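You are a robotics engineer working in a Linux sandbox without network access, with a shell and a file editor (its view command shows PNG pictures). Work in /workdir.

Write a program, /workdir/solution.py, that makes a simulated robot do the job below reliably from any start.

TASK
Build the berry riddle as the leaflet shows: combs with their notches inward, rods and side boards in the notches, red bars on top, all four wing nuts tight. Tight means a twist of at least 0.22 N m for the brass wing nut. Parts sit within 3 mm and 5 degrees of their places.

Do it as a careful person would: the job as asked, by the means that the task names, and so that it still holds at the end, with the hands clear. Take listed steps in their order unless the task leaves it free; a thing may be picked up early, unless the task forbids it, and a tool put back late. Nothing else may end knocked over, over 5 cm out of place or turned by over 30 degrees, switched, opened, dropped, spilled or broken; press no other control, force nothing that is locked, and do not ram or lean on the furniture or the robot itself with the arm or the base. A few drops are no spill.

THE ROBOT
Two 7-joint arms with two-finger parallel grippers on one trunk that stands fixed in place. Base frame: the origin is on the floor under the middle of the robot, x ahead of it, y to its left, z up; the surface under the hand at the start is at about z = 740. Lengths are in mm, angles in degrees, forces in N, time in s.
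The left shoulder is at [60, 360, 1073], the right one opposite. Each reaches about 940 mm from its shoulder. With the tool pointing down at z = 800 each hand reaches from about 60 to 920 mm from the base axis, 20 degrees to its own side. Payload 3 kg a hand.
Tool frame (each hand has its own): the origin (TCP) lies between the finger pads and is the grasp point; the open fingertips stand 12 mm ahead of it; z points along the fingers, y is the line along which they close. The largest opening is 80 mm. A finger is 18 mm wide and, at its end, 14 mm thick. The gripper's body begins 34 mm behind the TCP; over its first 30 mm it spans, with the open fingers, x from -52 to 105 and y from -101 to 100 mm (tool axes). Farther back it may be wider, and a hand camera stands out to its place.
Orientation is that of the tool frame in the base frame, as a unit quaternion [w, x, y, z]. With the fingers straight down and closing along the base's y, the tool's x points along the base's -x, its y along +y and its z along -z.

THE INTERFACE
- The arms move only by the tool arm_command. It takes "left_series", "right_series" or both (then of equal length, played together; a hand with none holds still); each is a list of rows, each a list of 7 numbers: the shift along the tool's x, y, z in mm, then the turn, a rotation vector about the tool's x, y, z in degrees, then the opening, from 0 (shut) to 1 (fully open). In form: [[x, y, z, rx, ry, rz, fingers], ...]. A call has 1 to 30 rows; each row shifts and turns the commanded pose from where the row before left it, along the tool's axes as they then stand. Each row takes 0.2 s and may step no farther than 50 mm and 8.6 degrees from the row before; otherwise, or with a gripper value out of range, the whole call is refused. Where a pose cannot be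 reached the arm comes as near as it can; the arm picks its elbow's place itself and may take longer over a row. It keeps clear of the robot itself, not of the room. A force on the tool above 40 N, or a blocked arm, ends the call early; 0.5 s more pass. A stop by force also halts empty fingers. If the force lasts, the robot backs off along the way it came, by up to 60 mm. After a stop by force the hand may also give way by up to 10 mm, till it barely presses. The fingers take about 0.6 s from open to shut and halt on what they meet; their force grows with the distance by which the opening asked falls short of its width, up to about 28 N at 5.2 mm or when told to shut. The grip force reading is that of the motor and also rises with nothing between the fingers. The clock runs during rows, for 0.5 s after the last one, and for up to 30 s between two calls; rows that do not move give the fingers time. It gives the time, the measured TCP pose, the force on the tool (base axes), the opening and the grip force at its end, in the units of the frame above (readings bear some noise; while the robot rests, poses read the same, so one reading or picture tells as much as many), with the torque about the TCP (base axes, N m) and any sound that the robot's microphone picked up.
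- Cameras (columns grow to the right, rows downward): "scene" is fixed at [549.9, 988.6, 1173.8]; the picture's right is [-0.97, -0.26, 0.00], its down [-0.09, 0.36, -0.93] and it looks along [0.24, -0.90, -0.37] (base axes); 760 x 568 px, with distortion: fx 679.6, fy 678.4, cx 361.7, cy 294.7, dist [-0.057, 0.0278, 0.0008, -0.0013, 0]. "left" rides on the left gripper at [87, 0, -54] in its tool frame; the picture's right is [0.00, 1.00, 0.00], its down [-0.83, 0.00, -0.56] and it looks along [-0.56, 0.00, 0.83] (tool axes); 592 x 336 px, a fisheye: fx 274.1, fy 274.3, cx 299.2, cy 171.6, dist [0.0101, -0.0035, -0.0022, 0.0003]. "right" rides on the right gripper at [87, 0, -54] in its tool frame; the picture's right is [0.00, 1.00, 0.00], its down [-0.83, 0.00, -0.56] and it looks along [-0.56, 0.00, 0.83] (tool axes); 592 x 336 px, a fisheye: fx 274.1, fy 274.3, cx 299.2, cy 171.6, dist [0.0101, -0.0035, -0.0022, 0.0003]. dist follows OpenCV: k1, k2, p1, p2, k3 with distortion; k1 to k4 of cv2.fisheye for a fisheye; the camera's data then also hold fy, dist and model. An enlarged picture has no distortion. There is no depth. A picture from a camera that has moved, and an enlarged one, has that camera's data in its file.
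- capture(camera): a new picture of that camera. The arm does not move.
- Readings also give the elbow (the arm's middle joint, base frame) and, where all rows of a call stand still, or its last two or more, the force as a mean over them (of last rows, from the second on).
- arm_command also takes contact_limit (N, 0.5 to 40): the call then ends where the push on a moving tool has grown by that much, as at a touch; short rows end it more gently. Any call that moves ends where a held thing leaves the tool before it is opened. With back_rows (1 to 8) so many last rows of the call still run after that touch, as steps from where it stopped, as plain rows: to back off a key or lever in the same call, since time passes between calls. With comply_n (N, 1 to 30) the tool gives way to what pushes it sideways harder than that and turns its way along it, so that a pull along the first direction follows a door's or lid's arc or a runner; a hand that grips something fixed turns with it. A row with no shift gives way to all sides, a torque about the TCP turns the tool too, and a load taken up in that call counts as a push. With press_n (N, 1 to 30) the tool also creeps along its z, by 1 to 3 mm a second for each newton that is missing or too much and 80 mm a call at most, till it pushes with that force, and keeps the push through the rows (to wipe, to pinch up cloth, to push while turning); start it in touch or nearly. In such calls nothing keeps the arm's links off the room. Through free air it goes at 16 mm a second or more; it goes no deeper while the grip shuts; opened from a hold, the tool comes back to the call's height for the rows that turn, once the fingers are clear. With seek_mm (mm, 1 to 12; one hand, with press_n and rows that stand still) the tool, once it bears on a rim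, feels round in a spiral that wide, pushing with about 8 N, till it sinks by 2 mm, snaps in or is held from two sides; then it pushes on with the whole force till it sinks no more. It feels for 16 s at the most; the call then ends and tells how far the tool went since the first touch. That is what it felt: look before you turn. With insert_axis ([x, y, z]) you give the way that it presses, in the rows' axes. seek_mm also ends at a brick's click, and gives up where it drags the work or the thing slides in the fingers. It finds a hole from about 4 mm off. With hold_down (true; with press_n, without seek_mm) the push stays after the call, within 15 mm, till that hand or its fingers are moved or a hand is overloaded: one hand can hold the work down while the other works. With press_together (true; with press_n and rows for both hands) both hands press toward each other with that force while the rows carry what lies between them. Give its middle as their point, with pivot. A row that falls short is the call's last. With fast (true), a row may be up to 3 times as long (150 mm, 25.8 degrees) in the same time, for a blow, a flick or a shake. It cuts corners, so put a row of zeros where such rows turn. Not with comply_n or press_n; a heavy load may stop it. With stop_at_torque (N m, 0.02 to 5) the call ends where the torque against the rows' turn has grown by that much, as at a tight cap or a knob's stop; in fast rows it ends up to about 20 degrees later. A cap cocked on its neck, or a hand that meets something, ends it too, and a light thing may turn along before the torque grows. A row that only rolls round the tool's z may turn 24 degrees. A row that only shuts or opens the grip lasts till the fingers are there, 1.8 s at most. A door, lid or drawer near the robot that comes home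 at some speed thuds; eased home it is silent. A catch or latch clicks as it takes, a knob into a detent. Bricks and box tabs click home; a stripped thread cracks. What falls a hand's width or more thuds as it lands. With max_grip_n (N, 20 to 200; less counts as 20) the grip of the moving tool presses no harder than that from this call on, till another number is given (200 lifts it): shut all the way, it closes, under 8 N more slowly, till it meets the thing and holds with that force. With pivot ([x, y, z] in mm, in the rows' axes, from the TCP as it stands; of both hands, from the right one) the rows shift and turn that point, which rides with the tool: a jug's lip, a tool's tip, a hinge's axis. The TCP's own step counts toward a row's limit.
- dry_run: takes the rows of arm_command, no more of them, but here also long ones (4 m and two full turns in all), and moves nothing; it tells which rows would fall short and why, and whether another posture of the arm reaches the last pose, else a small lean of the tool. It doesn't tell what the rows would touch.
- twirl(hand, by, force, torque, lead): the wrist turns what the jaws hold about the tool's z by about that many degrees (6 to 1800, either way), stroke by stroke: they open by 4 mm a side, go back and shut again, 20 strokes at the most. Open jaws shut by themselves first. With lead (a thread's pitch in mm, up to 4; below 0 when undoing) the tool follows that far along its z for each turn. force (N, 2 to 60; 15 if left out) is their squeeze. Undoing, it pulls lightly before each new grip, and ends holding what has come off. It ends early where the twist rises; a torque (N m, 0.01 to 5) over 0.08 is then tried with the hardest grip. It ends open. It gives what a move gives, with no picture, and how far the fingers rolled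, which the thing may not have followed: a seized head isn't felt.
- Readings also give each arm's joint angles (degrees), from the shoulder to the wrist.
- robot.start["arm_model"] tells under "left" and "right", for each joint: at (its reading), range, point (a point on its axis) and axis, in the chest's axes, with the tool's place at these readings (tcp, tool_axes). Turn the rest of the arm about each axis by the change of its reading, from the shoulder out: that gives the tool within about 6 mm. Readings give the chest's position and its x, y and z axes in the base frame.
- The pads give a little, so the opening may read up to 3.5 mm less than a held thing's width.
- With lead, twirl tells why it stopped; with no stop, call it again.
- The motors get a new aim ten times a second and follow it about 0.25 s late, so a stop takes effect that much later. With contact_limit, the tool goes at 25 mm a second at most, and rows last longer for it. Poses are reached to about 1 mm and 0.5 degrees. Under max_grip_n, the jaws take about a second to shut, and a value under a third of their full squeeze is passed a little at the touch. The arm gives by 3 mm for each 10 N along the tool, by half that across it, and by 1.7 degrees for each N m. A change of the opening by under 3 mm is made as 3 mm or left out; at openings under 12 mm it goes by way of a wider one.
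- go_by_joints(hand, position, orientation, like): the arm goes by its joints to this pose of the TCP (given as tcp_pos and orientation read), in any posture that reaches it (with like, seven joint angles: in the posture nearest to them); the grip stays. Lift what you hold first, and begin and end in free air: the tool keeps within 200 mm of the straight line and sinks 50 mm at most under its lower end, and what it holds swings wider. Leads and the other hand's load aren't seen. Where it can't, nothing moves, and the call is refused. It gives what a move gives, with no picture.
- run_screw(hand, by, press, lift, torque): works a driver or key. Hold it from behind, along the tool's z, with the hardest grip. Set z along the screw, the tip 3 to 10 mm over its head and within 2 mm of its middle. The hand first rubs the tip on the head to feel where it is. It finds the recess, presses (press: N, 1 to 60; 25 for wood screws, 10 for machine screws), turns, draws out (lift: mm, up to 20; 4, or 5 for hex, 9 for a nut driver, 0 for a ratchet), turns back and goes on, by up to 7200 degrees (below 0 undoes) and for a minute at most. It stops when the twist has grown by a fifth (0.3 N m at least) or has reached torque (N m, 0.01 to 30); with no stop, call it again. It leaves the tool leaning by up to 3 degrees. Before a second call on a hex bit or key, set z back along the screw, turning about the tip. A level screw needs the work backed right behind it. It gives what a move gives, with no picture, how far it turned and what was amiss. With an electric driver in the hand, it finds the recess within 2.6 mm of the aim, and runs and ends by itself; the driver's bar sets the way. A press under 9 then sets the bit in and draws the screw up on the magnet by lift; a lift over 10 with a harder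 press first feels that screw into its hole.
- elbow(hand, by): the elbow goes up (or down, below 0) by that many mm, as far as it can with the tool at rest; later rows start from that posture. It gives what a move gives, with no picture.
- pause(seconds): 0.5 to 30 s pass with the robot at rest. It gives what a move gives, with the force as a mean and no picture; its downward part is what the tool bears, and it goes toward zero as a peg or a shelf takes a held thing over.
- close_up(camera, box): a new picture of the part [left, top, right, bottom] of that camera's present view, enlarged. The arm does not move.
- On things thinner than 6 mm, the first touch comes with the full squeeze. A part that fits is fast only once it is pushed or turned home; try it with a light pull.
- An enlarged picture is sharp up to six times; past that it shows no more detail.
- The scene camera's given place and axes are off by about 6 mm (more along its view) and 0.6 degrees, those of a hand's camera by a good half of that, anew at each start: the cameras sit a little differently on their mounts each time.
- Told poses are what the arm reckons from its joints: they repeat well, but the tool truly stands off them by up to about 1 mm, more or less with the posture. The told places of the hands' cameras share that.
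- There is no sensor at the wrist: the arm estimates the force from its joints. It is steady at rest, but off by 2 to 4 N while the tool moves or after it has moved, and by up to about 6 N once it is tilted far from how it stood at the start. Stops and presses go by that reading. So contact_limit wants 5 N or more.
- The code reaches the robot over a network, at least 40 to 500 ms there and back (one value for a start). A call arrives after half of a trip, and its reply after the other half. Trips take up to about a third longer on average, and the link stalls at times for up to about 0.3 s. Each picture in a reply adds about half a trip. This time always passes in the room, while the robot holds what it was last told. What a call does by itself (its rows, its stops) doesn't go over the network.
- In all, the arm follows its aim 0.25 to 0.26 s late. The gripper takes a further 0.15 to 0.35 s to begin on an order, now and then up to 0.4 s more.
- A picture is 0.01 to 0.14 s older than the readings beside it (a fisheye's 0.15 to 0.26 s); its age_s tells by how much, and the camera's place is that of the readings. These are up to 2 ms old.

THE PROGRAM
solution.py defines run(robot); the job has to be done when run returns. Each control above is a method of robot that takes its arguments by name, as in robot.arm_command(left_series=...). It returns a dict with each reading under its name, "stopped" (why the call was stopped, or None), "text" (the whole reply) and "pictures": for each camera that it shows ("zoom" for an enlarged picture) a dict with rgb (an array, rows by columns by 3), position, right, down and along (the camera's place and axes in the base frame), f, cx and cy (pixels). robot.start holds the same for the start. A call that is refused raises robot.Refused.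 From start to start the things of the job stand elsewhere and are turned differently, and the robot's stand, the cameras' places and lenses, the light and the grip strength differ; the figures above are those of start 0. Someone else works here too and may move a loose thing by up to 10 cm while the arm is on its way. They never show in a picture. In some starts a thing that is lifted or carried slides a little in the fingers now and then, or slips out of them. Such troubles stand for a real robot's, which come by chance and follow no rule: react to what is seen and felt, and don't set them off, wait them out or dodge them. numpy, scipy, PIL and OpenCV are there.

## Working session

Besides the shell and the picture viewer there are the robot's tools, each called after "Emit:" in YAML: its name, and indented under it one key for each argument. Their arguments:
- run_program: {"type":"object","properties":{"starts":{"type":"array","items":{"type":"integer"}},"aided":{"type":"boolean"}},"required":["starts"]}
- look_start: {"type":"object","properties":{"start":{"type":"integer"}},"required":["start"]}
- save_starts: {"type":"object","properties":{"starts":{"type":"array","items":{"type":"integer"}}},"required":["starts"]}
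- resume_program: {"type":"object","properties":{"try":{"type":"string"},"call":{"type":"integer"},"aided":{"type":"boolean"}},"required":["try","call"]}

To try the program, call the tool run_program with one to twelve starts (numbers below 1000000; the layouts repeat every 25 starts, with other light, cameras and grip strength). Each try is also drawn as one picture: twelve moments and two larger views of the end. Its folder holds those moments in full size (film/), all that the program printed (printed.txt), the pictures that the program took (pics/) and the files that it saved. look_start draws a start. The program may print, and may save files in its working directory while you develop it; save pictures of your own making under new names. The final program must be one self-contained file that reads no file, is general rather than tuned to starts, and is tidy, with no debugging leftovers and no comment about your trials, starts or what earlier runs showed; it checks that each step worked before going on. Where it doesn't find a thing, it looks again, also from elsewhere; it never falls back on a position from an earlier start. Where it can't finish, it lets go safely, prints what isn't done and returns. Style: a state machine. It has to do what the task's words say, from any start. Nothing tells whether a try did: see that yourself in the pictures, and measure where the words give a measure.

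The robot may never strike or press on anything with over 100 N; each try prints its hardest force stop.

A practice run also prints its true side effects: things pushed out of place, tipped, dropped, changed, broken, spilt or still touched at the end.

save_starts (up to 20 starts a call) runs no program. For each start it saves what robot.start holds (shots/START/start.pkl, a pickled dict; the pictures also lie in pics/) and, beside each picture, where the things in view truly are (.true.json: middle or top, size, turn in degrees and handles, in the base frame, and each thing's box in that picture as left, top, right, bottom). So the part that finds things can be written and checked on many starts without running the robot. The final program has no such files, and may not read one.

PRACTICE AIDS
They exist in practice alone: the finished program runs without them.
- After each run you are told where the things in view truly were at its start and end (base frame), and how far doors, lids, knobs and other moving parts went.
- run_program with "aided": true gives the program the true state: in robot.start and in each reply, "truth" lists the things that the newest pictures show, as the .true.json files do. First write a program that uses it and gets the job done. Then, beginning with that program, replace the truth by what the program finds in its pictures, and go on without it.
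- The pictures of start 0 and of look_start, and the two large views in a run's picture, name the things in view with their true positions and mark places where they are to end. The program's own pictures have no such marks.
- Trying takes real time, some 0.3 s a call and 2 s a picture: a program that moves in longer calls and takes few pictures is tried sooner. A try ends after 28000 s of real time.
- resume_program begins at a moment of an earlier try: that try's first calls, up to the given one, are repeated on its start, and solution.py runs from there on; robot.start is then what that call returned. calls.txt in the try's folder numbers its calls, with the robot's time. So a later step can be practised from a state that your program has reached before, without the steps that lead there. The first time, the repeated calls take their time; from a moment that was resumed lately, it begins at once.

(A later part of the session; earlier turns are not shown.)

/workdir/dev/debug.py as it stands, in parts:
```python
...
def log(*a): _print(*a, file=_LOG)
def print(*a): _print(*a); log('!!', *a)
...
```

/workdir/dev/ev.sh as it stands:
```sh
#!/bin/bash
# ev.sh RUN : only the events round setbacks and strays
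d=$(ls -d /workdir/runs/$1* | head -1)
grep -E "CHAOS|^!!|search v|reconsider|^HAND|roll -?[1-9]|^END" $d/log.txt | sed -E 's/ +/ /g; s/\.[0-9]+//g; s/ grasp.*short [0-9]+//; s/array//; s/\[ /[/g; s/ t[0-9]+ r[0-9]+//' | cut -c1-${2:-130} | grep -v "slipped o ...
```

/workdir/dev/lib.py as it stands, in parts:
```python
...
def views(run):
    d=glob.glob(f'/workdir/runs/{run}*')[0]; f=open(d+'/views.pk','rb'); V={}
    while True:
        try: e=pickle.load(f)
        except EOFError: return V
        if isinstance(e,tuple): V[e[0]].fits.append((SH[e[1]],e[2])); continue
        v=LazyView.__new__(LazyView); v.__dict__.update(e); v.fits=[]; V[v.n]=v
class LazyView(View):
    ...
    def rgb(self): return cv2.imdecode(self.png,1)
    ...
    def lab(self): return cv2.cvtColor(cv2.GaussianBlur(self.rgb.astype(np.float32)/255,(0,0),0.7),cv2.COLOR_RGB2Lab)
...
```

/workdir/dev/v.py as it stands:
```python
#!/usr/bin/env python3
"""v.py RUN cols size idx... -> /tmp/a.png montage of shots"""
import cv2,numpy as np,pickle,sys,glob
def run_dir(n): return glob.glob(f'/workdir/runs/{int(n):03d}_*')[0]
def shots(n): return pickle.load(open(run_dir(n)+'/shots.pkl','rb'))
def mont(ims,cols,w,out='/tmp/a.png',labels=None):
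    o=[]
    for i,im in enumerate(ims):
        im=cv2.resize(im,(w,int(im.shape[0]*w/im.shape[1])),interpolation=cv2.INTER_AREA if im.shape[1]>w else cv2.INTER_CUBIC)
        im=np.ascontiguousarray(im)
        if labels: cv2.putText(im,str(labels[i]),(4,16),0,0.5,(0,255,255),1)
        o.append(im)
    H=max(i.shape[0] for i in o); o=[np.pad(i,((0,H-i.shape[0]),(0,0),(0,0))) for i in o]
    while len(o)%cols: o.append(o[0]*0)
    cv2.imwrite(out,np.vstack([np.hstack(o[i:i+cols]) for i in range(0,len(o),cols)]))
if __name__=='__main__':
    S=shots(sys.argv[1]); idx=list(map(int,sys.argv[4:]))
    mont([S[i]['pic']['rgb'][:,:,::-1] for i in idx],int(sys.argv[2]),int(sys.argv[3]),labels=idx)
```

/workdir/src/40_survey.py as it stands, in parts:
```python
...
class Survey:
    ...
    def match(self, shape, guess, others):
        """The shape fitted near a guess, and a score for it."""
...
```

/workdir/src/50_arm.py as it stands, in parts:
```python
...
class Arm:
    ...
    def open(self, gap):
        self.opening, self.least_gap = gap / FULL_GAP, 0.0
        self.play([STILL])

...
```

Emit:
run_program:
  starts: [71,72,73,74,75,76,77,78]
  aided: true

```text
start 71: the program ran to its end; ended at 1168 s after 515 calls; force stops 0; side effects: none; picture: runs/033_start71/film.png
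truly, at the start (base frame, mm): riddle base middle [864.0, 12.0, 785.0], turned -100.0 degrees; birch rod middle [771.0, 477.0, 746.0], turned 2.0 degrees; birch rod middle [770.0, 388.0, 758.0], turned 0.0 degrees; birch rod middle [770.0, 347.0, 758.0], turned 0.0 degrees; birch rod middle [770.0, 304.0, 758.0], turned 0.0 degrees; birch rod middle [770.0, 263.0, 758.0], turned 0.0 degrees; birch rod middle [770.0, 222.0, 758.0], turned 0.0 degrees; birch rod middle [770.0, 183.0, 758.0], turned 0.0 degrees; notched comb middle [808.0, -185.0, 750.0], turned -88.0 degrees; side board middle [650.0, -49.0, 759.0], turned -88.0 degrees; clamp bar middle [846.0, -295.0, 753.0], turned -93.0 degrees; notched comb middle [836.0, -235.0, 750.0], turned 94.0 degrees; side board middle [704.0, -5.0, 759.0], turned -83.0 degrees; clamp bar middle [828.0, -397.0, 753.0], turned -72.0 degrees; brass wing nut middle [627.0, -203.0, 750.0], turned -23.0 degrees; brass wing nut middle [683.0, -241.0, 750.0], turned -21.0 degrees
truly, at the end (base frame, mm): riddle base middle [682.0, 2.0, 785.0], turned -90.0 degrees; birch rod middle [733.0, 2.0, 786.0], turned -91.0 degrees; birch rod middle [699.0, 2.0, 786.0], turned -90.0 degrees; birch rod middle [665.0, 2.0, 786.0], turned -91.0 degrees; birch rod middle [631.0, 2.0, 786.0], turned -90.0 degrees; birch rod middle [716.0, 2.0, 786.0], turned -91.0 degrees; birch rod middle [682.0, 2.0, 786.0], turned -90.0 degrees; birch rod middle [648.0, 2.0, 786.0], turned -91.0 degrees; notched comb middle [681.0, -117.0, 782.0], turned -90.0 degrees; side board middle [729.0, -472.0, 759.0], turned -180.0 degrees; clamp bar middle [846.0, -295.0, 753.0], turned -93.0 degrees; notched comb middle [683.0, 122.0, 782.0], turned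 90.0 degrees; side board middle [665.0, 57.0, 811.0], turned -90.0 degrees; clamp bar middle [828.0, -397.0, 753.0], turned -72.0 degrees; brass wing nut middle [627.0, -203.0, 750.0], turned -23.0 degrees; brass wing nut middle [683.0, -241.0, 750.0], turned -21.0 degrees
APPROACH: the part has slipped out of the right hand
APPROACH: the part has slipped out of the left hand
CHECK: a rod does not lie home
CHECK: a rod does not lie home
PICK: the fingers did not shut on the rod
CHECK: a rod does not lie home
no way is found to fetch the next part
CHECK: a rod does not lie home
PICK: the board is not where it was
PICK: the fingers did not shut on the rod
CHECK: a rod does not lie home
PICK: a board has been moved
CHECK: a rod does not lie home
no way is found to fetch the next part
Not done: a rod is not in its place.
Not done: a board is not in its place.
Not done: a board is not in its place.
Not done: a bar is not in its place.
Not done: a bar is not in its place.
Not done: a nut is not in its place.
Not done: a nut is not in its place.
Not done: a nut is not in its place.
Not done: a nut is not in its place.

start 72: the program ran to its end; ended at 3034 s after 1366 calls; force stops 0; side effects: none; picture: runs/033_start72/film.png
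truly, at the start (base frame, mm): riddle base middle [840.0, 28.0, 785.0], turned -91.0 degrees; birch rod middle [813.0, 478.0, 746.0], turned -12.0 degrees; birch rod middle [770.0, 388.0, 758.0], turned 0.0 degrees; birch rod middle [770.0, 347.0, 758.0], turned 0.0 degrees; birch rod middle [770.0, 304.0, 758.0], turned 0.0 degrees; birch rod middle [770.0, 263.0, 758.0], turned 0.0 degrees; birch rod middle [770.0, 222.0, 758.0], turned 0.0 degrees; birch rod middle [770.0, 183.0, 758.0], turned 0.0 degrees; notched comb middle [823.0, -173.0, 750.0], turned -95.0 degrees; side board middle [602.0, -112.0, 759.0], turned -93.0 degrees; clamp bar middle [798.0, -310.0, 753.0], turned -90.0 degrees; notched comb middle [818.0, -260.0, 750.0], turned 88.0 degrees; side board middle [677.0, -52.0, 759.0], turned -84.0 degrees; clamp bar middle [863.0, -376.0, 753.0], turned -104.0 degrees; brass wing nut middle [663.0, -232.0, 750.0], turned -5.0 degrees; brass wing nut middle [628.0, -278.0, 750.0], turned 8.0 degrees
truly, at the end (base frame, mm): riddle base middle [683.0, 1.0, 785.0], turned -90.0 degrees; birch rod middle [735.0, 1.0, 786.0], turned -90.0 degrees; birch rod middle [701.0, 2.0, 786.0], turned -90.0 degrees; birch rod middle [667.0, 1.0, 786.0], turned -90.0 degrees; birch rod middle [633.0, 1.0, 786.0], turned -90.0 degrees; birch rod middle [650.0, 1.0, 786.0], turned -90.0 degrees; birch rod middle [684.0, 1.0, 786.0], turned -90.0 degrees; birch rod middle [718.0, 1.0, 786.0], turned 90.0 degrees; notched comb middle [683.0, -118.0, 782.0], turned -90.0 degrees; side board middle [618.0, 2.0, 799.0], turned -90.0 degrees; clamp bar middle [684.0, 120.0, 805.0], turned -90.0 degrees; notched comb middle [684.0, 120.0, 782.0], turned 90.0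 degrees; side board middle [750.0, 1.0, 799.0], turned -90.0 degrees; clamp bar middle [684.0, -118.0, 805.0], turned -90.0 degrees; brass wing nut middle [766.0, -117.0, 828.0], turned -84.0 degrees; brass wing nut middle [766.0, 119.0, 828.0], turned -56.0 degrees
AIM: the part has slipped out of the left hand
CHECK: a rod does not lie home
PICK: the right hand was stopped: stopped in row 7 (right hand): the force on the tool changed by as much as was asked; the commanded pose now lies on the row's line, as far along as the tool got
PICK: the right hand was stopped: stopped in row 8 (right hand): the force on the tool changed by as much as was asked; the commanded pose now lies on the row's line, as far along as the tool got
AIM: the left hand was stopped: it did not get where it was sent
CHECK: a rod does not lie home
PICK: the right hand was stopped: stopped in row 7 (right hand): the force on the tool changed by as much as was asked; the commanded pose now lies on the row's line, as far along as the tool got
CHECK: a rod does not lie home
APPROACH: the part has slipped out of the left hand
APPROACH: the part has slipped out of the right hand
PICK: the part has slipped out of the right hand
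APPROACH: the part has slipped out of the right hand
APPROACH: the part has slipped out of the right hand

start 73: the program crashed; ended at 1075 s after 524 calls; force stops 0; side effects: none; picture: runs/033_start73/film.png
truly, at the start (base frame, mm): riddle base middle [801.0, -6.0, 785.0], turned -91.0 degrees; birch rod middle [784.0, 479.0, 746.0], turned -2.0 degrees; birch rod middle [770.0, 388.0, 758.0], turned 0.0 degrees; birch rod middle [770.0, 347.0, 758.0], turned 0.0 degrees; birch rod middle [770.0, 304.0, 758.0], turned 0.0 degrees; birch rod middle [770.0, 263.0, 758.0], turned 0.0 degrees; birch rod middle [770.0, 222.0, 758.0], turned 0.0 degrees; birch rod middle [770.0, 183.0, 758.0], turned 0.0 degrees; notched comb middle [811.0, -191.0, 750.0], turned -94.0 degrees; side board middle [651.0, -58.0, 759.0], turned -91.0 degrees; clamp bar middle [878.0, -301.0, 753.0], turned -94.0 degrees; notched comb middle [796.0, -245.0, 750.0], turned 91.0 degrees; side board middle [678.0, -22.0, 759.0], turned -90.0 degrees; clamp bar middle [863.0, -366.0, 753.0], turned -89.0 degrees; brass wing nut middle [646.0, -221.0, 750.0], turned -24.0 degrees; brass wing nut middle [722.0, -318.0, 750.0], turned -14.0 degrees
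truly, at the end (base frame, mm): riddle base middle [677.0, -1.0, 785.0], turned -90.0 degrees; birch rod middle [727.0, -2.0, 786.0], turned -91.0 degrees; birch rod middle [693.0, -2.0, 786.0], turned -91.0 degrees; birch rod middle [659.0, -1.0, 786.0], turned -91.0 degrees; birch rod middle [625.0, 0.0, 786.0], turned -91.0 degrees; birch rod middle [710.0, -1.0, 786.0], turned -91.0 degrees; birch rod middle [642.0, -2.0, 786.0], turned 89.0 degrees; birch rod middle [677.0, -2.0, 786.0], turned 89.0 degrees; notched comb middle [674.0, -120.0, 782.0], turned -91.0 degrees; side board middle [869.0, -424.0, 759.0], turned -180.0 degrees; clamp bar middle [878.0, -301.0, 753.0], turned -94.0 degrees; notched comb middle [679.0, 118.0, 782.0], turned 89.0 degrees; side board middle [624.0, 223.0, 788.0], turned -91.0 degrees; clamp bar middle [863.0, -366.0, 753.0], turned -89.0 degrees; brass wing nut middle [646.0, -221.0, 750.0], turned -24.0 degrees; brass wing nut middle [722.0, -318.0, 750.0], turned -14.0 degrees
PICK: the part has slipped out of the left hand
PICK: the part has slipped out of the left hand
PICK: the comb is not where it was
PICK: the part has slipped out of the right hand
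PICK: the part has slipped out of the right hand
APPROACH: the part has slipped out of the left hand
APPROACH: the part has slipped out of the left hand
PICK: the board is not where it was
Traceback (most recent call last):
  File "solution.py", line 2410, in run
    try: state = job.step(state)
                 ~~~~~~~~^^^^^^^
  File "solution.py", line 1724, in step
    return getattr(self, state.name.lower())()
           ~~~~~~~~~~~~~~~~~~~~~~~~~~~~~~~~~^^
  File "solution.py", line 1896, in search
    bench.loose += Search(views, shape, bench.parts, self.overview.inner & ~self.overview.leaflet).find()
                   ~~~~~~~~~~~~~~~~~~~~~~~~~~~~~~~~~~~~~~~~~~~~~~~~~~~~~~~~~~~~~~~~~~~~~~~~~~~~~~~~~~~~^^
  File "solution.py", line 2416, in g
    q = _G.get('quiet'); _G['quiet'] = 1; t = _time.time(); r = f(*a); _G['quiet'] = q
                                                                ~^^^^
  File "solution.py", line 983, in find
    best = max(fits, key=self.score)
ValueError: max() iterable argument is empty

start 74: the program ran to its end; ended at 2328 s after 987 calls; force stops 0; side effects: none; picture: runs/033_start74/film.png
truly, at the start (base frame, mm): riddle base middle [842.0, -17.0, 785.0], turned -89.0 degrees; birch rod middle [802.0, 481.0, 746.0], turned -11.0 degrees; birch rod middle [770.0, 388.0, 758.0], turned 0.0 degrees; birch rod middle [770.0, 347.0, 758.0], turned 0.0 degrees; birch rod middle [770.0, 304.0, 758.0], turned 0.0 degrees; birch rod middle [785.0, 263.0, 758.0], turned 0.0 degrees; birch rod middle [770.0, 222.0, 758.0], turned 0.0 degrees; birch rod middle [770.0, 183.0, 758.0], turned 0.0 degrees; notched comb middle [808.0, -181.0, 750.0], turned -91.0 degrees; side board middle [636.0, 16.0,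 759.0], turned -84.0 degrees; clamp bar middle [886.0, -296.0, 753.0], turned -81.0 degrees; notched comb middle [833.0, -236.0, 750.0], turned 89.0 degrees; side board middle [699.0, -29.0, 759.0], turned -97.0 degrees; clamp bar middle [817.0, -397.0, 753.0], turned -69.0 degrees; brass wing nut middle [628.0, -204.0, 750.0], turned -8.0 degrees; brass wing nut middle [632.0, -159.0, 750.0], turned 18.0 degrees
truly, at the end (base frame, mm): riddle base middle [679.0, -1.0, 785.0], turned -90.0 degrees; birch rod middle [731.0, -1.0, 786.0], turned -90.0 degrees; birch rod middle [697.0, 0.0, 786.0], turned -90.0 degrees; birch rod middle [663.0, -1.0, 786.0], turned -90.0 degrees; birch rod middle [629.0, 0.0, 786.0], turned -90.0 degrees; birch rod middle [714.0, 0.0, 786.0], turned -90.0 degrees; birch rod middle [645.0, -1.0, 786.0], turned 90.0 degrees; birch rod middle [679.0, -1.0, 786.0], turned 90.0 degrees; notched comb middle [680.0, -120.0, 782.0], turned -90.0 degrees; side board middle [746.0, -1.0, 799.0], turned -90.0 degrees; clamp bar middle [679.0, 118.0, 805.0], turned -90.0 degrees; notched comb middle [679.0, 118.0, 782.0], turned 90.0 degrees; side board middle [614.0, 0.0, 799.0], turned -90.0 degrees; clamp bar middle [679.0, -119.0, 805.0], turned -90.0 degrees; brass wing nut middle [763.0, 116.0, 828.0], turned -17.0 degrees; brass wing nut middle [762.0, -120.0, 828.0], turned -66.0 degrees
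APPROACH: the part has slipped out of the right hand
APPROACH: the part has slipped out of the left hand
APPROACH: the part has slipped out of the left hand
PICK: the part has slipped out of the right hand
PICK: the part has slipped out of the right hand
PARK: the part has slipped out of the right hand
PARK: the part has slipped out of the right hand

start 75: the program ran to its end; ended at 932 s after 440 calls; force stops 0; side effects: none; picture: runs/033_start75/film.png
truly, at the start (base frame, mm): riddle base middle [838.0, -4.0, 785.0], turned -72.0 degrees; birch rod middle [825.0, 480.0, 746.0], turned -19.0 degrees; birch rod middle [770.0, 388.0, 758.0], turned 0.0 degrees; birch rod middle [770.0, 347.0, 758.0], turned 0.0 degrees; birch rod middle [770.0, 304.0, 758.0], turned 0.0 degrees; birch rod middle [770.0, 263.0, 758.0], turned 0.0 degrees; birch rod middle [770.0, 222.0, 758.0], turned 0.0 degrees; birch rod middle [770.0, 183.0, 758.0], turned 0.0 degrees; notched comb middle [800.0, -193.0, 750.0], turned -86.0 degrees; side board middle [631.0, 22.0, 759.0], turned -79.0 degrees; clamp bar middle [815.0, -286.0, 753.0], turned -90.0 degrees; notched comb middle [820.0, -241.0, 750.0], turned 90.0 degrees; side board middle [678.0, -30.0, 759.0], turned -90.0 degrees; clamp bar middle [878.0, -379.0, 753.0], turned -55.0 degrees; brass wing nut middle [609.0, -181.0, 750.0], turned -18.0 degrees; brass wing nut middle [659.0, -246.0, 750.0], turned -3.0 degrees
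truly, at the end (base frame, mm): riddle base middle [679.0, -3.0, 785.0], turned -90.0 degrees; birch rod middle [729.0, -2.0, 786.0], turned -90.0 degrees; birch rod middle [759.0, 325.0, 764.0], turned 0.0 degrees; birch rod middle [770.0, 346.0, 758.0], turned -1.0 degrees; birch rod middle [770.0, 304.0, 758.0], turned 0.0 degrees; birch rod middle [770.0, 263.0, 758.0], turned 0.0 degrees; birch rod middle [770.0, 222.0, 758.0], turned 0.0 degrees; birch rod middle [770.0, 183.0, 758.0], turned 0.0 degrees; notched comb middle [679.0, -123.0, 782.0], turned -90.0 degrees; side board middle [740.0, 500.0, 759.0], turned 0.0 degrees; clamp bar middle [815.0, -286.0, 753.0], turned -90.0 degrees; notched comb middle [678.0, 116.0, 782.0], turned 90.0 degrees; side board middle [670.0, -483.0, 759.0], turned -90.0 degrees; clamp bar middle [878.0, -379.0, 753.0], turned -55.0 degrees; brass wing nut middle [600.0, -219.0, 750.0], turned 60.0 degrees; brass wing nut middle [659.0, -246.0, 750.0], turned -3.0 degrees
PARK: the part has slipped out of the right hand
PARK: the part has slipped out of the left hand
PICK: the part has slipped out of the right hand
PICK: the comb is not where it was
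PICK: the part has slipped out of the left hand
APPROACH: the part has slipped out of the left hand
no way is found to fetch the next part
no way is found to fetch the next part
no way is found to fetch the next part
no way is found to fetch the next part
Not done: a rod is not in its place.
Not done: a rod is not in its place.
Not done: a rod is not in its place.
Not done: a rod is not in its place.
Not done: a rod is not in its place.
Not done: a rod is not in its place.
Not done: a board is not in its place.
Not done: a board is not in its place.
Not done: a bar is not in its place.
Not done: a bar is not in its place.
Not done: a nut is not in its place.
Not done: a nut is not in its place.
Not done: a nut is not in its place.
Not done: a nut is not in its place.

start 76: the program ran to its end; ended at 2105 s after 1057 calls; force stops 0; side effects: none; picture: runs/033_start76/film.png
truly, at the start (base frame, mm): riddle base middle [831.0, 17.0, 785.0], turned -97.0 degrees; birch rod middle [763.0, 466.0, 746.0], turned -3.0 degrees; birch rod middle [778.0, 388.0, 758.0], turned 0.0 degrees; birch rod middle [770.0, 347.0, 758.0], turned 0.0 degrees; birch rod middle [770.0, 304.0, 758.0], turned 0.0 degrees; birch rod middle [770.0, 263.0, 758.0], turned 0.0 degrees; birch rod middle [770.0, 222.0, 758.0], turned 0.0 degrees; birch rod middle [770.0, 183.0, 758.0], turned 0.0 degrees; notched comb middle [806.0, -191.0, 750.0], turned -90.0 degrees; side board middle [614.0, -93.0, 759.0], turned -90.0 degrees; clamp bar middle [814.0, -298.0, 753.0], turned -88.0 degrees; notched comb middle [818.0, -247.0, 750.0], turned 88.0 degrees; side board middle [666.0, -36.0, 759.0], turned -79.0 degrees; clamp bar middle [875.0, -398.0, 753.0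], turned -69.0 degrees; brass wing nut middle [654.0, -222.0, 750.0], turned 1.0 degrees; brass wing nut middle [655.0, -266.0, 750.0], turned 0.0 degrees
truly, at the end (base frame, mm): riddle base middle [680.0, 3.0, 785.0], turned -91.0 degrees; birch rod middle [732.0, 2.0, 786.0], turned -91.0 degrees; birch rod middle [698.0, 3.0, 786.0], turned -91.0 degrees; birch rod middle [664.0, 4.0, 786.0], turned -91.0 degrees; birch rod middle [681.0, 4.0, 786.0], turned -91.0 degrees; birch rod middle [630.0, 4.0, 786.0], turned -91.0 degrees; birch rod middle [647.0, 3.0, 786.0], turned 89.0 degrees; birch rod middle [715.0, 2.0, 786.0], turned 89.0 degrees; notched comb middle [679.0, -116.0, 782.0], turned -91.0 degrees; side board middle [747.0, 2.0, 799.0], turned -91.0 degrees; clamp bar middle [683.0, 121.0, 805.0], turned -91.0 degrees; notched comb middle [683.0, 122.0, 782.0], turned 89.0 degrees; side board middle [615.0, 4.0, 799.0], turned -91.0 degrees; clamp bar middle [679.0, -115.0, 805.0], turned -91.0 degrees; brass wing nut middle [765.0, 120.0, 828.0], turned -56.0 degrees; brass wing nut middle [599.0, 123.0, 828.0], turned -26.0 degrees
PICK: the part has slipped out of the left hand
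APPROACH: the part has slipped out of the left hand
APPROACH: the part has slipped out of the left hand
APPROACH: the part has slipped out of the left hand
PICK: the part has slipped out of the right hand
APPROACH: the part has slipped out of the right hand

start 77: the program ran to its end; ended at 2548 s after 1038 calls; force stops 0; side effects: none; picture: runs/033_start77/film.png
truly, at the start (base frame, mm): riddle base middle [854.0, -14.0, 785.0], turned -81.0 degrees; birch rod middle [770.0, 429.0, 758.0], turned 0.0 degrees; birch rod middle [770.0, 388.0, 758.0], turned 0.0 degrees; birch rod middle [770.0, 347.0, 758.0], turned 0.0 degrees; birch rod middle [770.0, 304.0, 758.0], turned 0.0 degrees; birch rod middle [770.0, 263.0, 758.0], turned 0.0 degrees; birch rod middle [770.0, 222.0, 758.0], turned 0.0 degrees; birch rod middle [770.0, 183.0, 758.0], turned 0.0 degrees; notched comb middle [811.0, -201.0, 750.0], turned -90.0 degrees; side board middle [635.0, -56.0, 759.0], turned -98.0 degrees; clamp bar middle [812.0, -296.0, 753.0], turned -89.0 degrees; notched comb middle [813.0, -244.0, 750.0], turned 92.0 degrees; side board middle [687.0, -2.0, 759.0], turned -87.0 degrees; clamp bar middle [855.0, -398.0, 753.0], turned -68.0 degrees; brass wing nut middle [667.0, -227.0, 750.0], turned -4.0 degrees; brass wing nut middle [659.0, -282.0, 750.0], turned -6.0 degrees
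truly, at the end (base frame, mm): riddle base middle [682.0, -2.0, 785.0], turned -90.0 degrees; birch rod middle [733.0, -3.0, 786.0], turned -90.0 degrees; birch rod middle [700.0, -2.0, 786.0], turned -90.0 degrees; birch rod middle [666.0, -2.0, 786.0], turned -91.0 degrees; birch rod middle [631.0, -3.0, 786.0], turned -91.0 degrees; birch rod middle [716.0, -3.0, 786.0], turned -90.0 degrees; birch rod middle [682.0, -3.0, 786.0], turned 90.0 degrees; birch rod middle [649.0, -3.0, 786.0], turned 89.0 degrees; notched comb middle [681.0, -122.0, 782.0], turned -91.0 degrees; side board middle [749.0, -3.0, 799.0], turned -91.0 degrees; clamp bar middle [681.0, -122.0, 805.0], turned -91.0 degrees; notched comb middle [684.0, 116.0, 782.0], turned 90.0 degrees; side board middle [617.0, -2.0, 799.0], turned -91.0 degrees; clamp bar middle [684.0, 116.0, 805.0], turned -91.0 degrees; brass wing nut middle [677.0, -93.0, 799.0], turned -89.0 degrees; brass wing nut middle [600.0, 116.0, 828.0], turned -29.0 degrees
ENTER: the rod is not seen in the fingers
ENTER: the rod is not seen in the fingers
PICK: the part has slipped out of the right hand
AIM: the part has slipped out of the right hand
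AIM: the part has slipped out of the right hand
PARK: the part has slipped out of the right hand
APPROACH: the part has slipped out of the right hand
no way is found to fetch the next part
no way is found to fetch the next part
no way is found to fetch the next part
Not done: a nut is not in its place.

start 78: the program ran to its end; ended at 3662 s after 1600 calls; force stops 0; side effects: none; picture: runs/033_start78/film.png
truly, at the start (base frame, mm): riddle base middle [868.0, 9.0, 785.0], turned -96.0 degrees; birch rod middle [752.0, 464.0, 746.0], turned 8.0 degrees; birch rod middle [770.0, 388.0, 758.0], turned 0.0 degrees; birch rod middle [770.0, 347.0, 758.0], turned 0.0 degrees; birch rod middle [770.0, 304.0, 758.0], turned 0.0 degrees; birch rod middle [776.0, 264.0, 758.0], turned 0.0 degrees; birch rod middle [770.0, 222.0, 758.0], turned 0.0 degrees; birch rod middle [770.0, 183.0, 758.0], turned 0.0 degrees; notched comb middle [844.0, -183.0, 750.0], turned -89.0 degrees; side board middle [612.0, -29.0, 759.0], turned -96.0 degrees; clamp bar middle [890.0, -309.0, 753.0], turned -88.0 degrees; notched comb middle [844.0, -233.0, 750.0], turned 87.0 degrees; side board middle [673.0, 1.0, 759.0], turned -78.0 degrees; clamp bar middle [828.0, -395.0, 753.0], turned -83.0 degrees; brass wing nut middle [683.0, -174.0, 750.0], turned 15.0 degrees; brass wing nut middle [652.0, -262.0, 750.0], turned 23.0 degrees
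truly, at the end (base frame, mm): riddle base middle [681.0, 3.0, 785.0], turned -90.0 degrees; birch rod middle [732.0, 1.0, 786.0], turned -90.0 degrees; birch rod middle [715.0, 2.0, 786.0], turned -90.0 degrees; birch rod middle [698.0, 2.0, 786.0], turned -90.0 degrees; birch rod middle [664.0, 2.0, 786.0], turned -90.0 degrees; birch rod middle [630.0, 2.0, 786.0], turned -90.0 degrees; birch rod middle [681.0, 2.0, 786.0], turned -90.0 degrees; birch rod middle [647.0, 2.0, 786.0], turned -90.0 degrees; notched comb middle [681.0, -116.0, 782.0], turned -90.0 degrees; side board middle [747.0, 2.0, 799.0], turned -90.0 degrees; clamp bar middle [681.0, 121.0, 805.0], turned -90.0 degrees; notched comb middle [682.0, 122.0, 782.0], turned 90.0 degrees; side board middle [615.0, 2.0, 799.0], turned -90.0 degrees; clamp bar middle [680.0, -117.0, 805.0], turned -90.0 degrees; brass wing nut middle [597.0, -115.0, 828.0], turned 1.0 degrees; brass wing nut middle [599.0, 121.0, 828.0], turned 15.0 degrees
PICK: the part has slipped out of the right hand
PARK: the part has slipped out of the right hand
HAND_OVER: the part has slipped out of the left hand
PICK: the part has slipped out of the left hand
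PICK: the part has slipped out of the left hand
PICK: the rod is not where it was
PICK: the rod is not where it was
PICK: the rod is not where it was
PICK: the rod is not where it was
PICK: the rod is not where it was
PICK: the rod is not where it was
APPROACH: the part has slipped out of the left hand
PICK: the part has slipped out of the right hand
APPROACH: the part has slipped out of the right hand
AIM: the part has slipped out of the right hand
TIGHTEN: the fingers did not shut on the nut
APPROACH: the part has slipped out of the right hand
no way is found to fetch the next part
no way is found to fetch the next part
no way is found to fetch the next part
no way is found to fetch the next part
Not done: a nut is not in its place.
```

```bash
cd /workdir; cat src/45_search.py; for s in 71 73 78; do echo == $s; dev/ev.sh 033_start$s 150 | tail -32; done
```

```text
# ---------------------------------------------------------------- finding a part that has fallen

STRAY_HEIGHTS = np.arange(3.0, 112.0, 2.5)
STRAY_REACH = {BAR: [14, 9, 9, 16, 3, 3], COMB: [14, 9, 9, 16, 3, 3], BOARD: [18, 9, 9, 16, 3, 3], ROD: [20, 9, 9, 0, 3, 3],
               NUT: [7, 7, 7, 18, 18, 18]}


def doubled(directions):
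    """Directions at twice their angles, so that opposite ones are the same."""
    x, y = directions[..., 0], directions[..., 1]
    return unit(np.stack([x * x - y * y, 2 * x * y], -1))


class Search:
    """Looks for one part, lying in any way, by the edges beside its colour that none of the known parts accounts for."""

    def __init__(self, views, shape, known, table):
        self.views, self.shape, self.known, self.table = views, shape, known, table
        self.solids = [part.solid for part in known]
        self.masks, self.fields = zip(*map(self.strange_edges, views))

    def strange_edges(self, view):
        """Their pixels, and for every pixel the doubled normal of the nearest one, which fades with the distance."""
        colours = cv2.GaussianBlur(view.lab, (0, 0), 0.8) * np.float32([0.6, 1, 1])
        across, down = (cv2.Sobel(colours, -1, i, 1 - i) for i in (1, 0))
        normals = unit(np.dstack([(across ** 2 - down ** 2).sum(2), 2 * (across * down).sum(2)]))
        mask = cv2.Canny((10 * across).astype(np.int16), (10 * down).astype(np.int16), 60, 140, L2gradient=True) > 0
        mask &= ndimage.binary_dilation(view.colours[self.shape.colour], iterations=2) & ~cover(view, view.screens, 2)
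        mask[mask] = self.table[cells(view.at_height(np.argwhere(mask)[:, ::-1], TABLE_Z))]
        scans = [Scan(view, part.shape, part.pose, [other.solid for other in self.known if other is not part]) for part in self.known]
        expected = KDTree(np.concatenate([np.c_[scan.pixels, 6 * doubled(scan.normals)] for scan in scans]))
        mask[mask] = expected.query(np.c_[np.argwhere(mask)[:, ::-1], 6 * normals[mask]])[0] > 4
        apart, nearest = ndimage.distance_transform_edt(~mask, return_indices=True)
        return mask, (normals[tuple(nearest)] * np.exp(-apart ** 2 / 6)[..., None]).astype(np.float32)

    def evidence(self, lines):
        """For each of the points of each line, how well the views that see it show a strange edge along the line."""
        total, count = 0.0, 0.5
        for view, field in zip(self.views, self.fields):
            pixels = view.project(lines.reshape(-1, 3))[0].reshape(*lines.shape[:2], 2)
            inside = ((pixels > 0) & (pixels < view.size)).all(2)
            agreement = -(sample(field, pixels) * doubled(pixels[:, -1:] - pixels[:, :1])).sum(2)
            total, count = total + inside * np.maximum(agreement, 0) ** 2, count + inside
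        return total / count

    def long_edges(self):
        """Poses along straight edges of the part's length, as (score, pose); the other views tell how high each end lies."""
        reach, found = self.shape.spine[-1, 0], []
        for view, mask in zip(self.views, self.masks):
            strokes = cv2.HoughLinesP(mask.astype(np.uint8), 1, math.radians(0.5), 25, minLineLength=45, maxLineGap=30)
            for stroke in sorted([] if strokes is None else strokes.reshape(-1, 2, 2), key=lambda ends: -math.dist(*ends))[:30]:
                ends = [view.at_height(pixel[None], TABLE_Z + STRAY_HEIGHTS) for pixel in stroke]
                a, b = (np.reshape(points, (-1, 3)) for points in np.broadcast_arrays(ends[0][:, None], ends[1][None]))
                lying = np.abs(unit(b - a)[:, 2]) < 0.6
                a, b = a[lying], b[lying]
                best = np.argmax(self.evidence(np.linspace(a, b, 24, axis=1)).mean(1))
                axis = unit(b[best] - a[best])
                line = (a[best] + b[best]) / 2 + np.outer(np.arange(-2 * reach, 2 * reach, 2.0), axis)
                scores = ndimage.uniform_filter1d(self.evidence(line[None])[0], int(reach), mode="constant")
                pose = unrolled(frame(line[np.argmax(scores)], np.c_[axis, np.cross(Z, axis), Z]))
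                found.append((scores.max(), pose))
        return found

    def knots(self):
        """Places where the views agree on a knot of edges, as (score, pose)."""
        blurred = [cv2.GaussianBlur(mask.astype(np.float32), (0, 0), 8) for mask in self.masks]
        heights = STRAY_HEIGHTS[2::3]
        scores = np.dstack([np.sort([from_above(view, image, height) for view, image in zip(self.views, blurred)], axis=0)[1]
                            for height in heights])
        peaks = np.argwhere((scores > 0.02) & (scores >= ndimage.maximum_filter(scores, (15, 15, 99))))
        return [(scores[i, j, k], shift(*GRID[i, j] + heights[k] * Z)) for i, j, k in peaks]

    def guesses(self, pose):
        """The ways that the part might lie with an edge along this pose, or a nut with its middle at it."""
        shape, middle = self.shape, self.shape.spine[10]
        if shape is NUT:
            return [pose @ spin(z=yaw) @ spin(x=roll) @ shift(*-middle) for roll in (0, 60, *TOPPLED[NUT]) for yaw in range(0, 360, 30)]
        if shape is ROD:
            return [pose @ shift(y=side) for side in (-5, 5)]
        edges = np.array([[0, y, z] for y in (shape.skin[:, 1].min(), shape.skin[:, 1].max()) for z in (0, 2 * middle[2])])
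        poses = [pose @ spin(x=roll) @ shift(*-edge) for roll in range(0, 180 if shape is BAR else 360, 30) for edge in edges]
        return [pose for pose in poses if has_room(Part(shape, raised(pose, 5)), [])]

    def score(self, found):
        """The fit's support, less where its edges are not strange ones or its faces not of its colour."""
        shown = [(sample(field, scan.pixels[:, None])[:, 0] * doubled(scan.normals)).sum(1) > 0.5
                 for view, field in zip(self.views, self.fields) for scan in scans_of([view], self.shape, found.pose, self.solids)]
        part = Part(self.shape, found.pose)
        if found.points < 60 or not has_room(part, self.known) or not rests(part, self.known):
            return 0.0
        share = colour_share(self.views, self.shape.colour, (self.shape.cores, found.pose), []) or 0.0
        return found.support * min(1.0, np.concatenate(shown).mean() / 0.45) * min(1.0, share / 0.6)

    def find(self):
        """A list with the part, if it is seen."""
        tried, fits = [], []
        for _, pose in sorted(self.knots() if self.shape is NUT else self.long_edges(), key=lambda place: -place[0]):
            if len(tried) < 5 and self.table[cells(pose[:3, 3])] and not any(alike(pose, other) for other in tried):
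                tried.append(pose)
                fits += [fit(self.views, self.shape, guess, STRAY_REACH[self.shape], others=self.solids) for guess in self.guesses(pose)]
                best = max(fits, key=self.score)
                fits = [best]
                if self.score(best) > 0.75:
                    break
        if not fits:
            return []
        for roll, way in itertools.product((0, 180), (0, 180)):
            flipped = fits[0].pose @ spin(z=way) @ self.shape.rolled(roll)
            best = max(best, locate(self.views, self.shape, flipped, STRAY_REACH[self.shape], self.solids), key=self.score)
        return [Part(self.shape, upright(self.shape, best.pose))] if self.score(best) > 0.6 else []


== 71
CHAOS board [682 30 914 89 179]
2 !! CHECK: a rod does not lie home
search v122 rod 10s [(([647, 1, 786, 89, 0]), 0)]
search v122 rod 16s [(([665, 55, 801, 89 , 0]), 0)]
search v122 board 104s []
!! PICK: the fingers did not shut on the rod
!! CHECK: a rod does not lie home
search v134 rod 8s [(([647, 1 , 787, -90, 0]), 0)]
search v134 rod 10s [(([699, 1, 787, 89, 0]), 0)]
search v134 board 106s [(([655, 30, 773, 89, 97]), 97)]
!! no way is found to fetch the next part
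!! CHECK: a rod does not lie home
search v144 rod 3s [(([647, 1, 786, -90, 0]), 0)]
search v144 rod 5s [(([698, 2, 786, -90, 0]), 0)]
search v144 rod 12s [(([663, 56 , 801, -90, 0]), 0)]
search v144 board 140s [(([676, 56, 794, 89, 16]), -17)]
!! PICK: the board is not where it was
search v156 rod 4s [(([647, 7, 786, 89, 0]), 0)]
!! PICK: the fingers did not shut on the rod
!! CHECK: a rod does not lie home
search v168 rod 4s [(([663, 56, 801 , 90, 0]), 0)]
!! PICK: a board has been moved
!! CHECK: a rod does not lie home
search v179 rod 6s []
search v179 board 72s [(([668, 25, 776, 89 , 104]), 105)]
search v183 rod 4s [(([698, 2, 786, -90, 0 ]), 0)]
!! no way is found to fetch the next part
!! Not done: a rod is not in its place.
2 !! Not done: a board is not in its place.
2 !! Not done: a bar is not in its place.
4 !! Not done: a nut is not in its place.
END c515 {'left': ([2, 3, -1, 0, -0, -0]), 'right': array([1, 0, 5. , -0, 0, 0])}
== 73
CHAOS board [677 16 853 89 179]
CHAOS board [679. 16 885. 89 179]
!! PICK: the comb is not where it was
CHAOS comb [843 -193 884 -4 168]
CHAOS comb [843 -183. 809 4 168]
CHAOS rod [717 297 892. 157 179]
CHAOS board [649. 153 902. 89 179]
!! PICK: the board is not where it was
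search v164 board 109s []
search v168 board 108s []
search v172 board 77s []
== 78
search v386 nut 22s []
search v394 nut 22s []
search v398 nut 30s []
search v402 nut 30s []
search v406 nut 25s []
search v410 nut 14s []
search v414 nut 7s []
!! no way is found to fetch the next part
search v432 nut 28s []
search v440 nut 26s []
search v444 nut 34s []
search v448 nut 30s []
search v452 nut 26s []
search v456 nut 14s []
search v460 nut 1s []
!! no way is found to fetch the next part
search v470 nut 29s []
search v474 nut 34s []
search v478 nut 31s []
search v482 nut 27s []
search v486 nut 14s []
search v490 nut 1s []
!! no way is found to fetch the next part
search v500 nut 31s []
search v504 nut 35s []
search v508 nut 32s []
search v512 nut 31s []
search v516 nut 14s []
search v520 nut 1s []
!! no way is found to fetch the next part
!! Not done: a nut is not in its place.
END c1600 {'left': ([-1, 3, -4, -0, -0, -0]), 'right': array([-2, 1, 0, 0, 0, -0])}
```

```bash
cd /workdir && cat > /tmp/t4.py <<'E'
from lib import *
ims=[];lab=[]
for run,idx in (('033_start71',[122,124]),('033_start73',[160,164]),('033_start78',[386,388]),('033_start77',[-5]),('033_start75',[-3])):
    V=views(run)
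    for i in idx:
        i=i if i>0 else max(V)+i+1
        ims.append(V[i].rgb[:,:,::-1]); lab.append(f'{run[-2:]} {i} {V[i].state}')
mont(ims,4,450,labels=lab)
E
./py /tmp/t4.py; dev/ev.sh 033_start78 150 | grep -B3 -A6 "TIGHTEN" ; grep -h "CHAOS" runs/033_start7[78]/log.txt
```

```text
CHAOS bar [794 -398 884 -173. 180. ]
CHAOS nut [648 -91. 903. -120 179]
CHAOS nut [598 119 855 -119 179]
!! TIGHTEN: the fingers did not shut on the nut
search v345 nut 27s []
search v349 nut 34s []
search v353 nut 30s []
search v357 nut 26s []
search v361 nut 13s []
search v365 nut 15s []
    CHAOS board [ 679.9  -497.7   853.2   -90.32  179.68]
    CHAOS nut [ 628.    -67.6   914.4  -151.04  179.74]
    CHAOS nut [ 598.9  -120.6   849.6  -179.55  178.66]
    CHAOS nut [ 672.   -210.    885.8   113.7   150.24]
    CHAOS nut [ 667.3   -75.8   901.8  -158.18  173.97]
    CHAOS comb [ 770.   -174.7   885.4  -119.9   179.84]
    CHAOS rod [710.6  189.5  890.5  164.6  179.74]
    CHAOS bar [ 794.5 -398.6  884.6 -173.   180. ]
    CHAOS nut [ 648.8   -91.    903.   -120.67  179.74]
    CHAOS nut [ 598.9   119.5   855.9  -119.9   179.31]
    CHAOS nut [ 695.2  -314.2   884.9   175.76  179.74]
```

View /tmp/a.png

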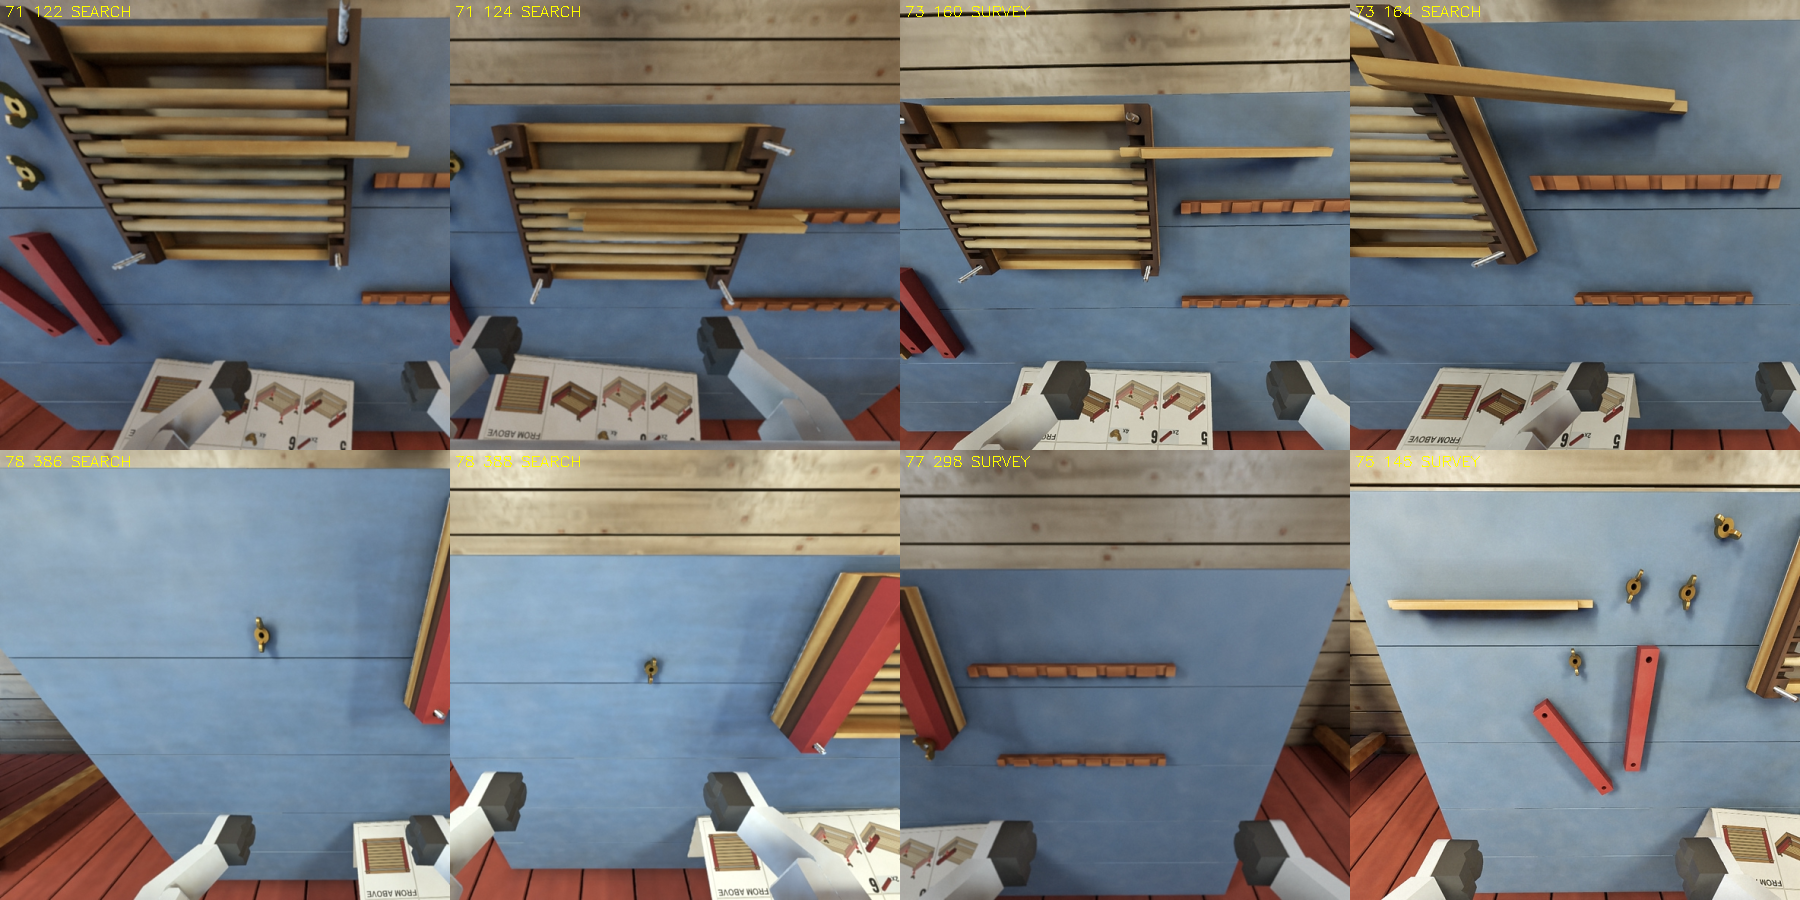

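```bash
cd /workdir && cat > dev/slips.py <<'E'
import sys,glob,re
for d in sorted(glob.glob('/workdir/runs/0*')):
    try: L=open(d+'/log.txt').read().split('\n')
    except FileNotFoundError: continue
    st=None
    for i,l in enumerate(L):
        m=re.match(r'([A-Z_]+) c(\d+) t(\d+)',l)
        if m:
            st=m
            if m[1]=='PICK': pk=l
        if 'slipped out' in l and 'CHAOS' not in L[i-1]:
            nx=re.match(r'([A-Z_]+) c(\d+) t(\d+)',L[i+1])
            print(d[-11:],st[1],'calls',nx and int(nx[2])-int(st[2]),re.sub(r'\s+',' ',re.sub(r'\.\d*','',pk))[:75],'|',[x.strip()[:60] for x in L[i-2:i] if 'stop' in x])
E
python3 dev/slips.py; grep -n -B14 -A12 "did not shut on the nut" runs/033_start78/log.txt | cut -c1-160
```

```text
025_start11 APPROACH calls 1 PICK c458 t807 r581 right nut at [ 655 -297 740 37 0 ] to [ 599 -117 818 60 | ['stop c469 stopped in row 5 (right hand): the held thing left']
/025_start7 APPROACH calls 1 PICK c220 t441 r337 left rod at [770 388 758 0 0 ] to [697 -0 786 -89 0 ] g | ['stop c231 stopped in row 3 (left hand): the held thing left ']
/025_start7 PICK calls 9 PICK c481 t847 r637 right bar at [ 853 -302 740 0 0 ] to [680 116 792 0 0 ] | ['stop c490 stopped in row 6 (right hand): the held thing left']
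026_start19 PICK calls 9 PICK c169 t340 r298 left rod at [770 388 758 -0 0 ] to [698 -1 785 -89 0 ]  | ['stop c178 stopped in row 3 (left hand): the held thing left ']
029_start52 PARK calls 1 PICK c117 t304 r312 left board at [660 -3 740 90 0 ] to [610 284 740 90 0]  | ['stop c129 stopped in row 9 (left hand): the held thing left ']
029_start52 PICK calls 9 PICK c209 t563 r533 right comb at [ 810 -201 740 -0 0 ] to [ 676 -136 772 - | ['stop c218 stopped in row 5 (right hand): the held thing left']
029_start54 APPROACH calls 1 PICK c377 t880 r925 right comb at [ 801 -187 740 -20 0 ] to [ 682 -119 772  | ['stop c389 stopped in row 8 (right hand): the held thing left']
031_start56 PARK calls 1 PICK c951 t2015 r1872 left nut at [ 594 -122 823 32 1] to [770 176 740 30 0 | []
031_start58 PICK calls 9 PICK c308 t607 r514 left rod at [780 263 758 -0 0 ] to [628 0 786 -89 0 ] g | ['stop c317 stopped in row 5 (left hand): the held thing left ']
031_start60 PICK calls 9 PICK c468 t1022 r1050 left rod at [770 183 759 0 0 ] to [681 -4 785 -90 0 ] | ['stop c477 stopped in row 5 (left hand): the held thing left ']
032_start62 PICK calls 9 PICK c143 t336 r382 right comb at [ 815 -242 740 -178 0 ] to [ 678 116 772  | ['stop c152 stopped in row 4 (right hand): the held thing left']
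032_start62 PICK calls 9 PICK c807 t1662 r1445 left rod at [769 183 758 0 0 ] to [677 -0 786 89 0 ]  | ['stop c816 stopped in row 5 (left hand): the held thing left ']
032_start63 PICK calls 9 PICK c234 t446 r493 left rod at [768 305 758 0 0 ] to [626 -1 786 -89 0 ] g | ['stop c243 stopped in row 1 (left hand): the held thing left ']
032_start65 APPROACH calls 1 PICK c384 t704 r663 right bar at [ 817 -383 740 26 0 ] to [681 115 792 -0 0 | ['stop c395 stopped in row 9 (right hand): the held thing left']
033_start74 APPROACH calls 1 PICK c136 t339 r314 right comb at [ 808 -180 740 -0 0 ] to [ 679 -118 772 0 | ['stop c147 stopped in row 8 (right hand): the held thing left']
033_start75 PICK calls 10 PICK c295 t619 r605 left rod at [823 480 746 160 0 ] to [730 -2 786 90 0] g | ['stop c305 stopped in row 4 (left hand): the held thing left ']
033_start78 PICK calls 9 PICK c135 t266 r285 right comb at [ 843 -232 740 176 0 ] to [ 681 120 772 - | ['stop c144 stopped in row 5 (right hand): the held thing left']
033_start78 HAND_OVER calls 1 PICK c327 t714 r773 left comb at [748 535 760 179 180 ] to None grasp [-45  | ['stop c339 stopped in row 4 (left hand): the held thing left ']
033_start78 PICK calls 9 PICK c454 t1001 r1068 left rod at [769 387 758 -0 0 ] to [698 2 786 -90 0 ] | ['stop c463 stopped in row 4 (left hand): the held thing left ']
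033_start78 PICK calls 10 PICK c478 t1041 r1130 left rod at [731 372 763 6 2] to [740 500 746 180 0]  | ['stop c488 stopped in row 5 (left hand): the held thing left ']
1064-    fit v331 nut s0.60 n38 [-0.04  0.02 -3.1  -0.   -0.   -2.  ]
1065-SURVEY c1061 t2090 r1905
1066-    fit v333 riddle s0.88 n1843 [-0.49  0.24  0.   -0.    0.   -0.13]
1067-    found 2 nut 695 -315 740 y175 t0; nut 651 -262 740 y23 t0
1068-CHOOSE c1070 t2106 r1914
1069-TIGHTEN c1070 t2106 r1914
1070-    fit v337 riddle s0.89 n730 [-0.87 -0.53  0.01 -0.06  0.01 -0.23]
1071-    refine v337 riddle s0.90 n736 [ 0.    0.05  0.   -0.    0.    0.  ]
1072-    sink 22.0 [-0.07  0.53 -0.14 -0.08 -0.09 -0.21] F [-0.1  1.5  0.5]
1073-    fit v338 nut s0.19 n27 [ 0.06  0.1  -1.68  0.   -0.   -0.92]
1074-    fit v338 nut s0.12 n20 [-0.5   0.29 -0.08 -0.   -0.    3.03]
1075-    fit v338 nut s0.10 n17 [-0.35 -0.42 -2.06  0.   -0.   -8.96]
1076-    fit v338 nut s0.10 n18 [ 2.16 -0.14  2.72  0.    0.   23.67]
1077-    shut 16.5 -> 5.2
1078:!! TIGHTEN: the fingers did not shut on the nut
1079-RECOVER c1077 t2119 r1922
1080-CHECK c1079 t2122 r1923
1081-    fit v339 riddle s0.91 n1488 [ 0.25  0.22  0.31  0.06  0.09 -0.08]
1082-    refine v339 riddle s0.90 n1459 [ 0.08 -0.04  0.05  0.    0.    0.01]
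1083-    fit v339 nut s0.14 n39 [ -0.53  -0.04   1.51   0.    -0.   -13.04]
1084-    fit v339 nut s0.16 n44 [  0.22   1.29  -3.03  -0.     0.   -11.93]
1085-    fit v339 nut s0.13 n34 [-0.4   0.18 -1.12 -0.   -0.   18.97]
1086-    fit v339 nut s0.20 n50 [ 0.33 -0.44 -5.48  0.    0.   16.21]
1087-    fit v339 nut s0.25 n23 [-0.22 -0.42  1.    0.   -0.   -0.07]
1088-    fit v339 nut s0.22 n18 [-0.11  0.37  0.64 -0.    0.   25.82]
1089-    fit v339 nut s0.21 n20 [ -0.22  -0.06  -0.85   0.    -0.   -13.29]
1090-    fit v339 nut s0.14 n11 [ 0.14 -0.08  0.66  0.    0.    0.98]
```

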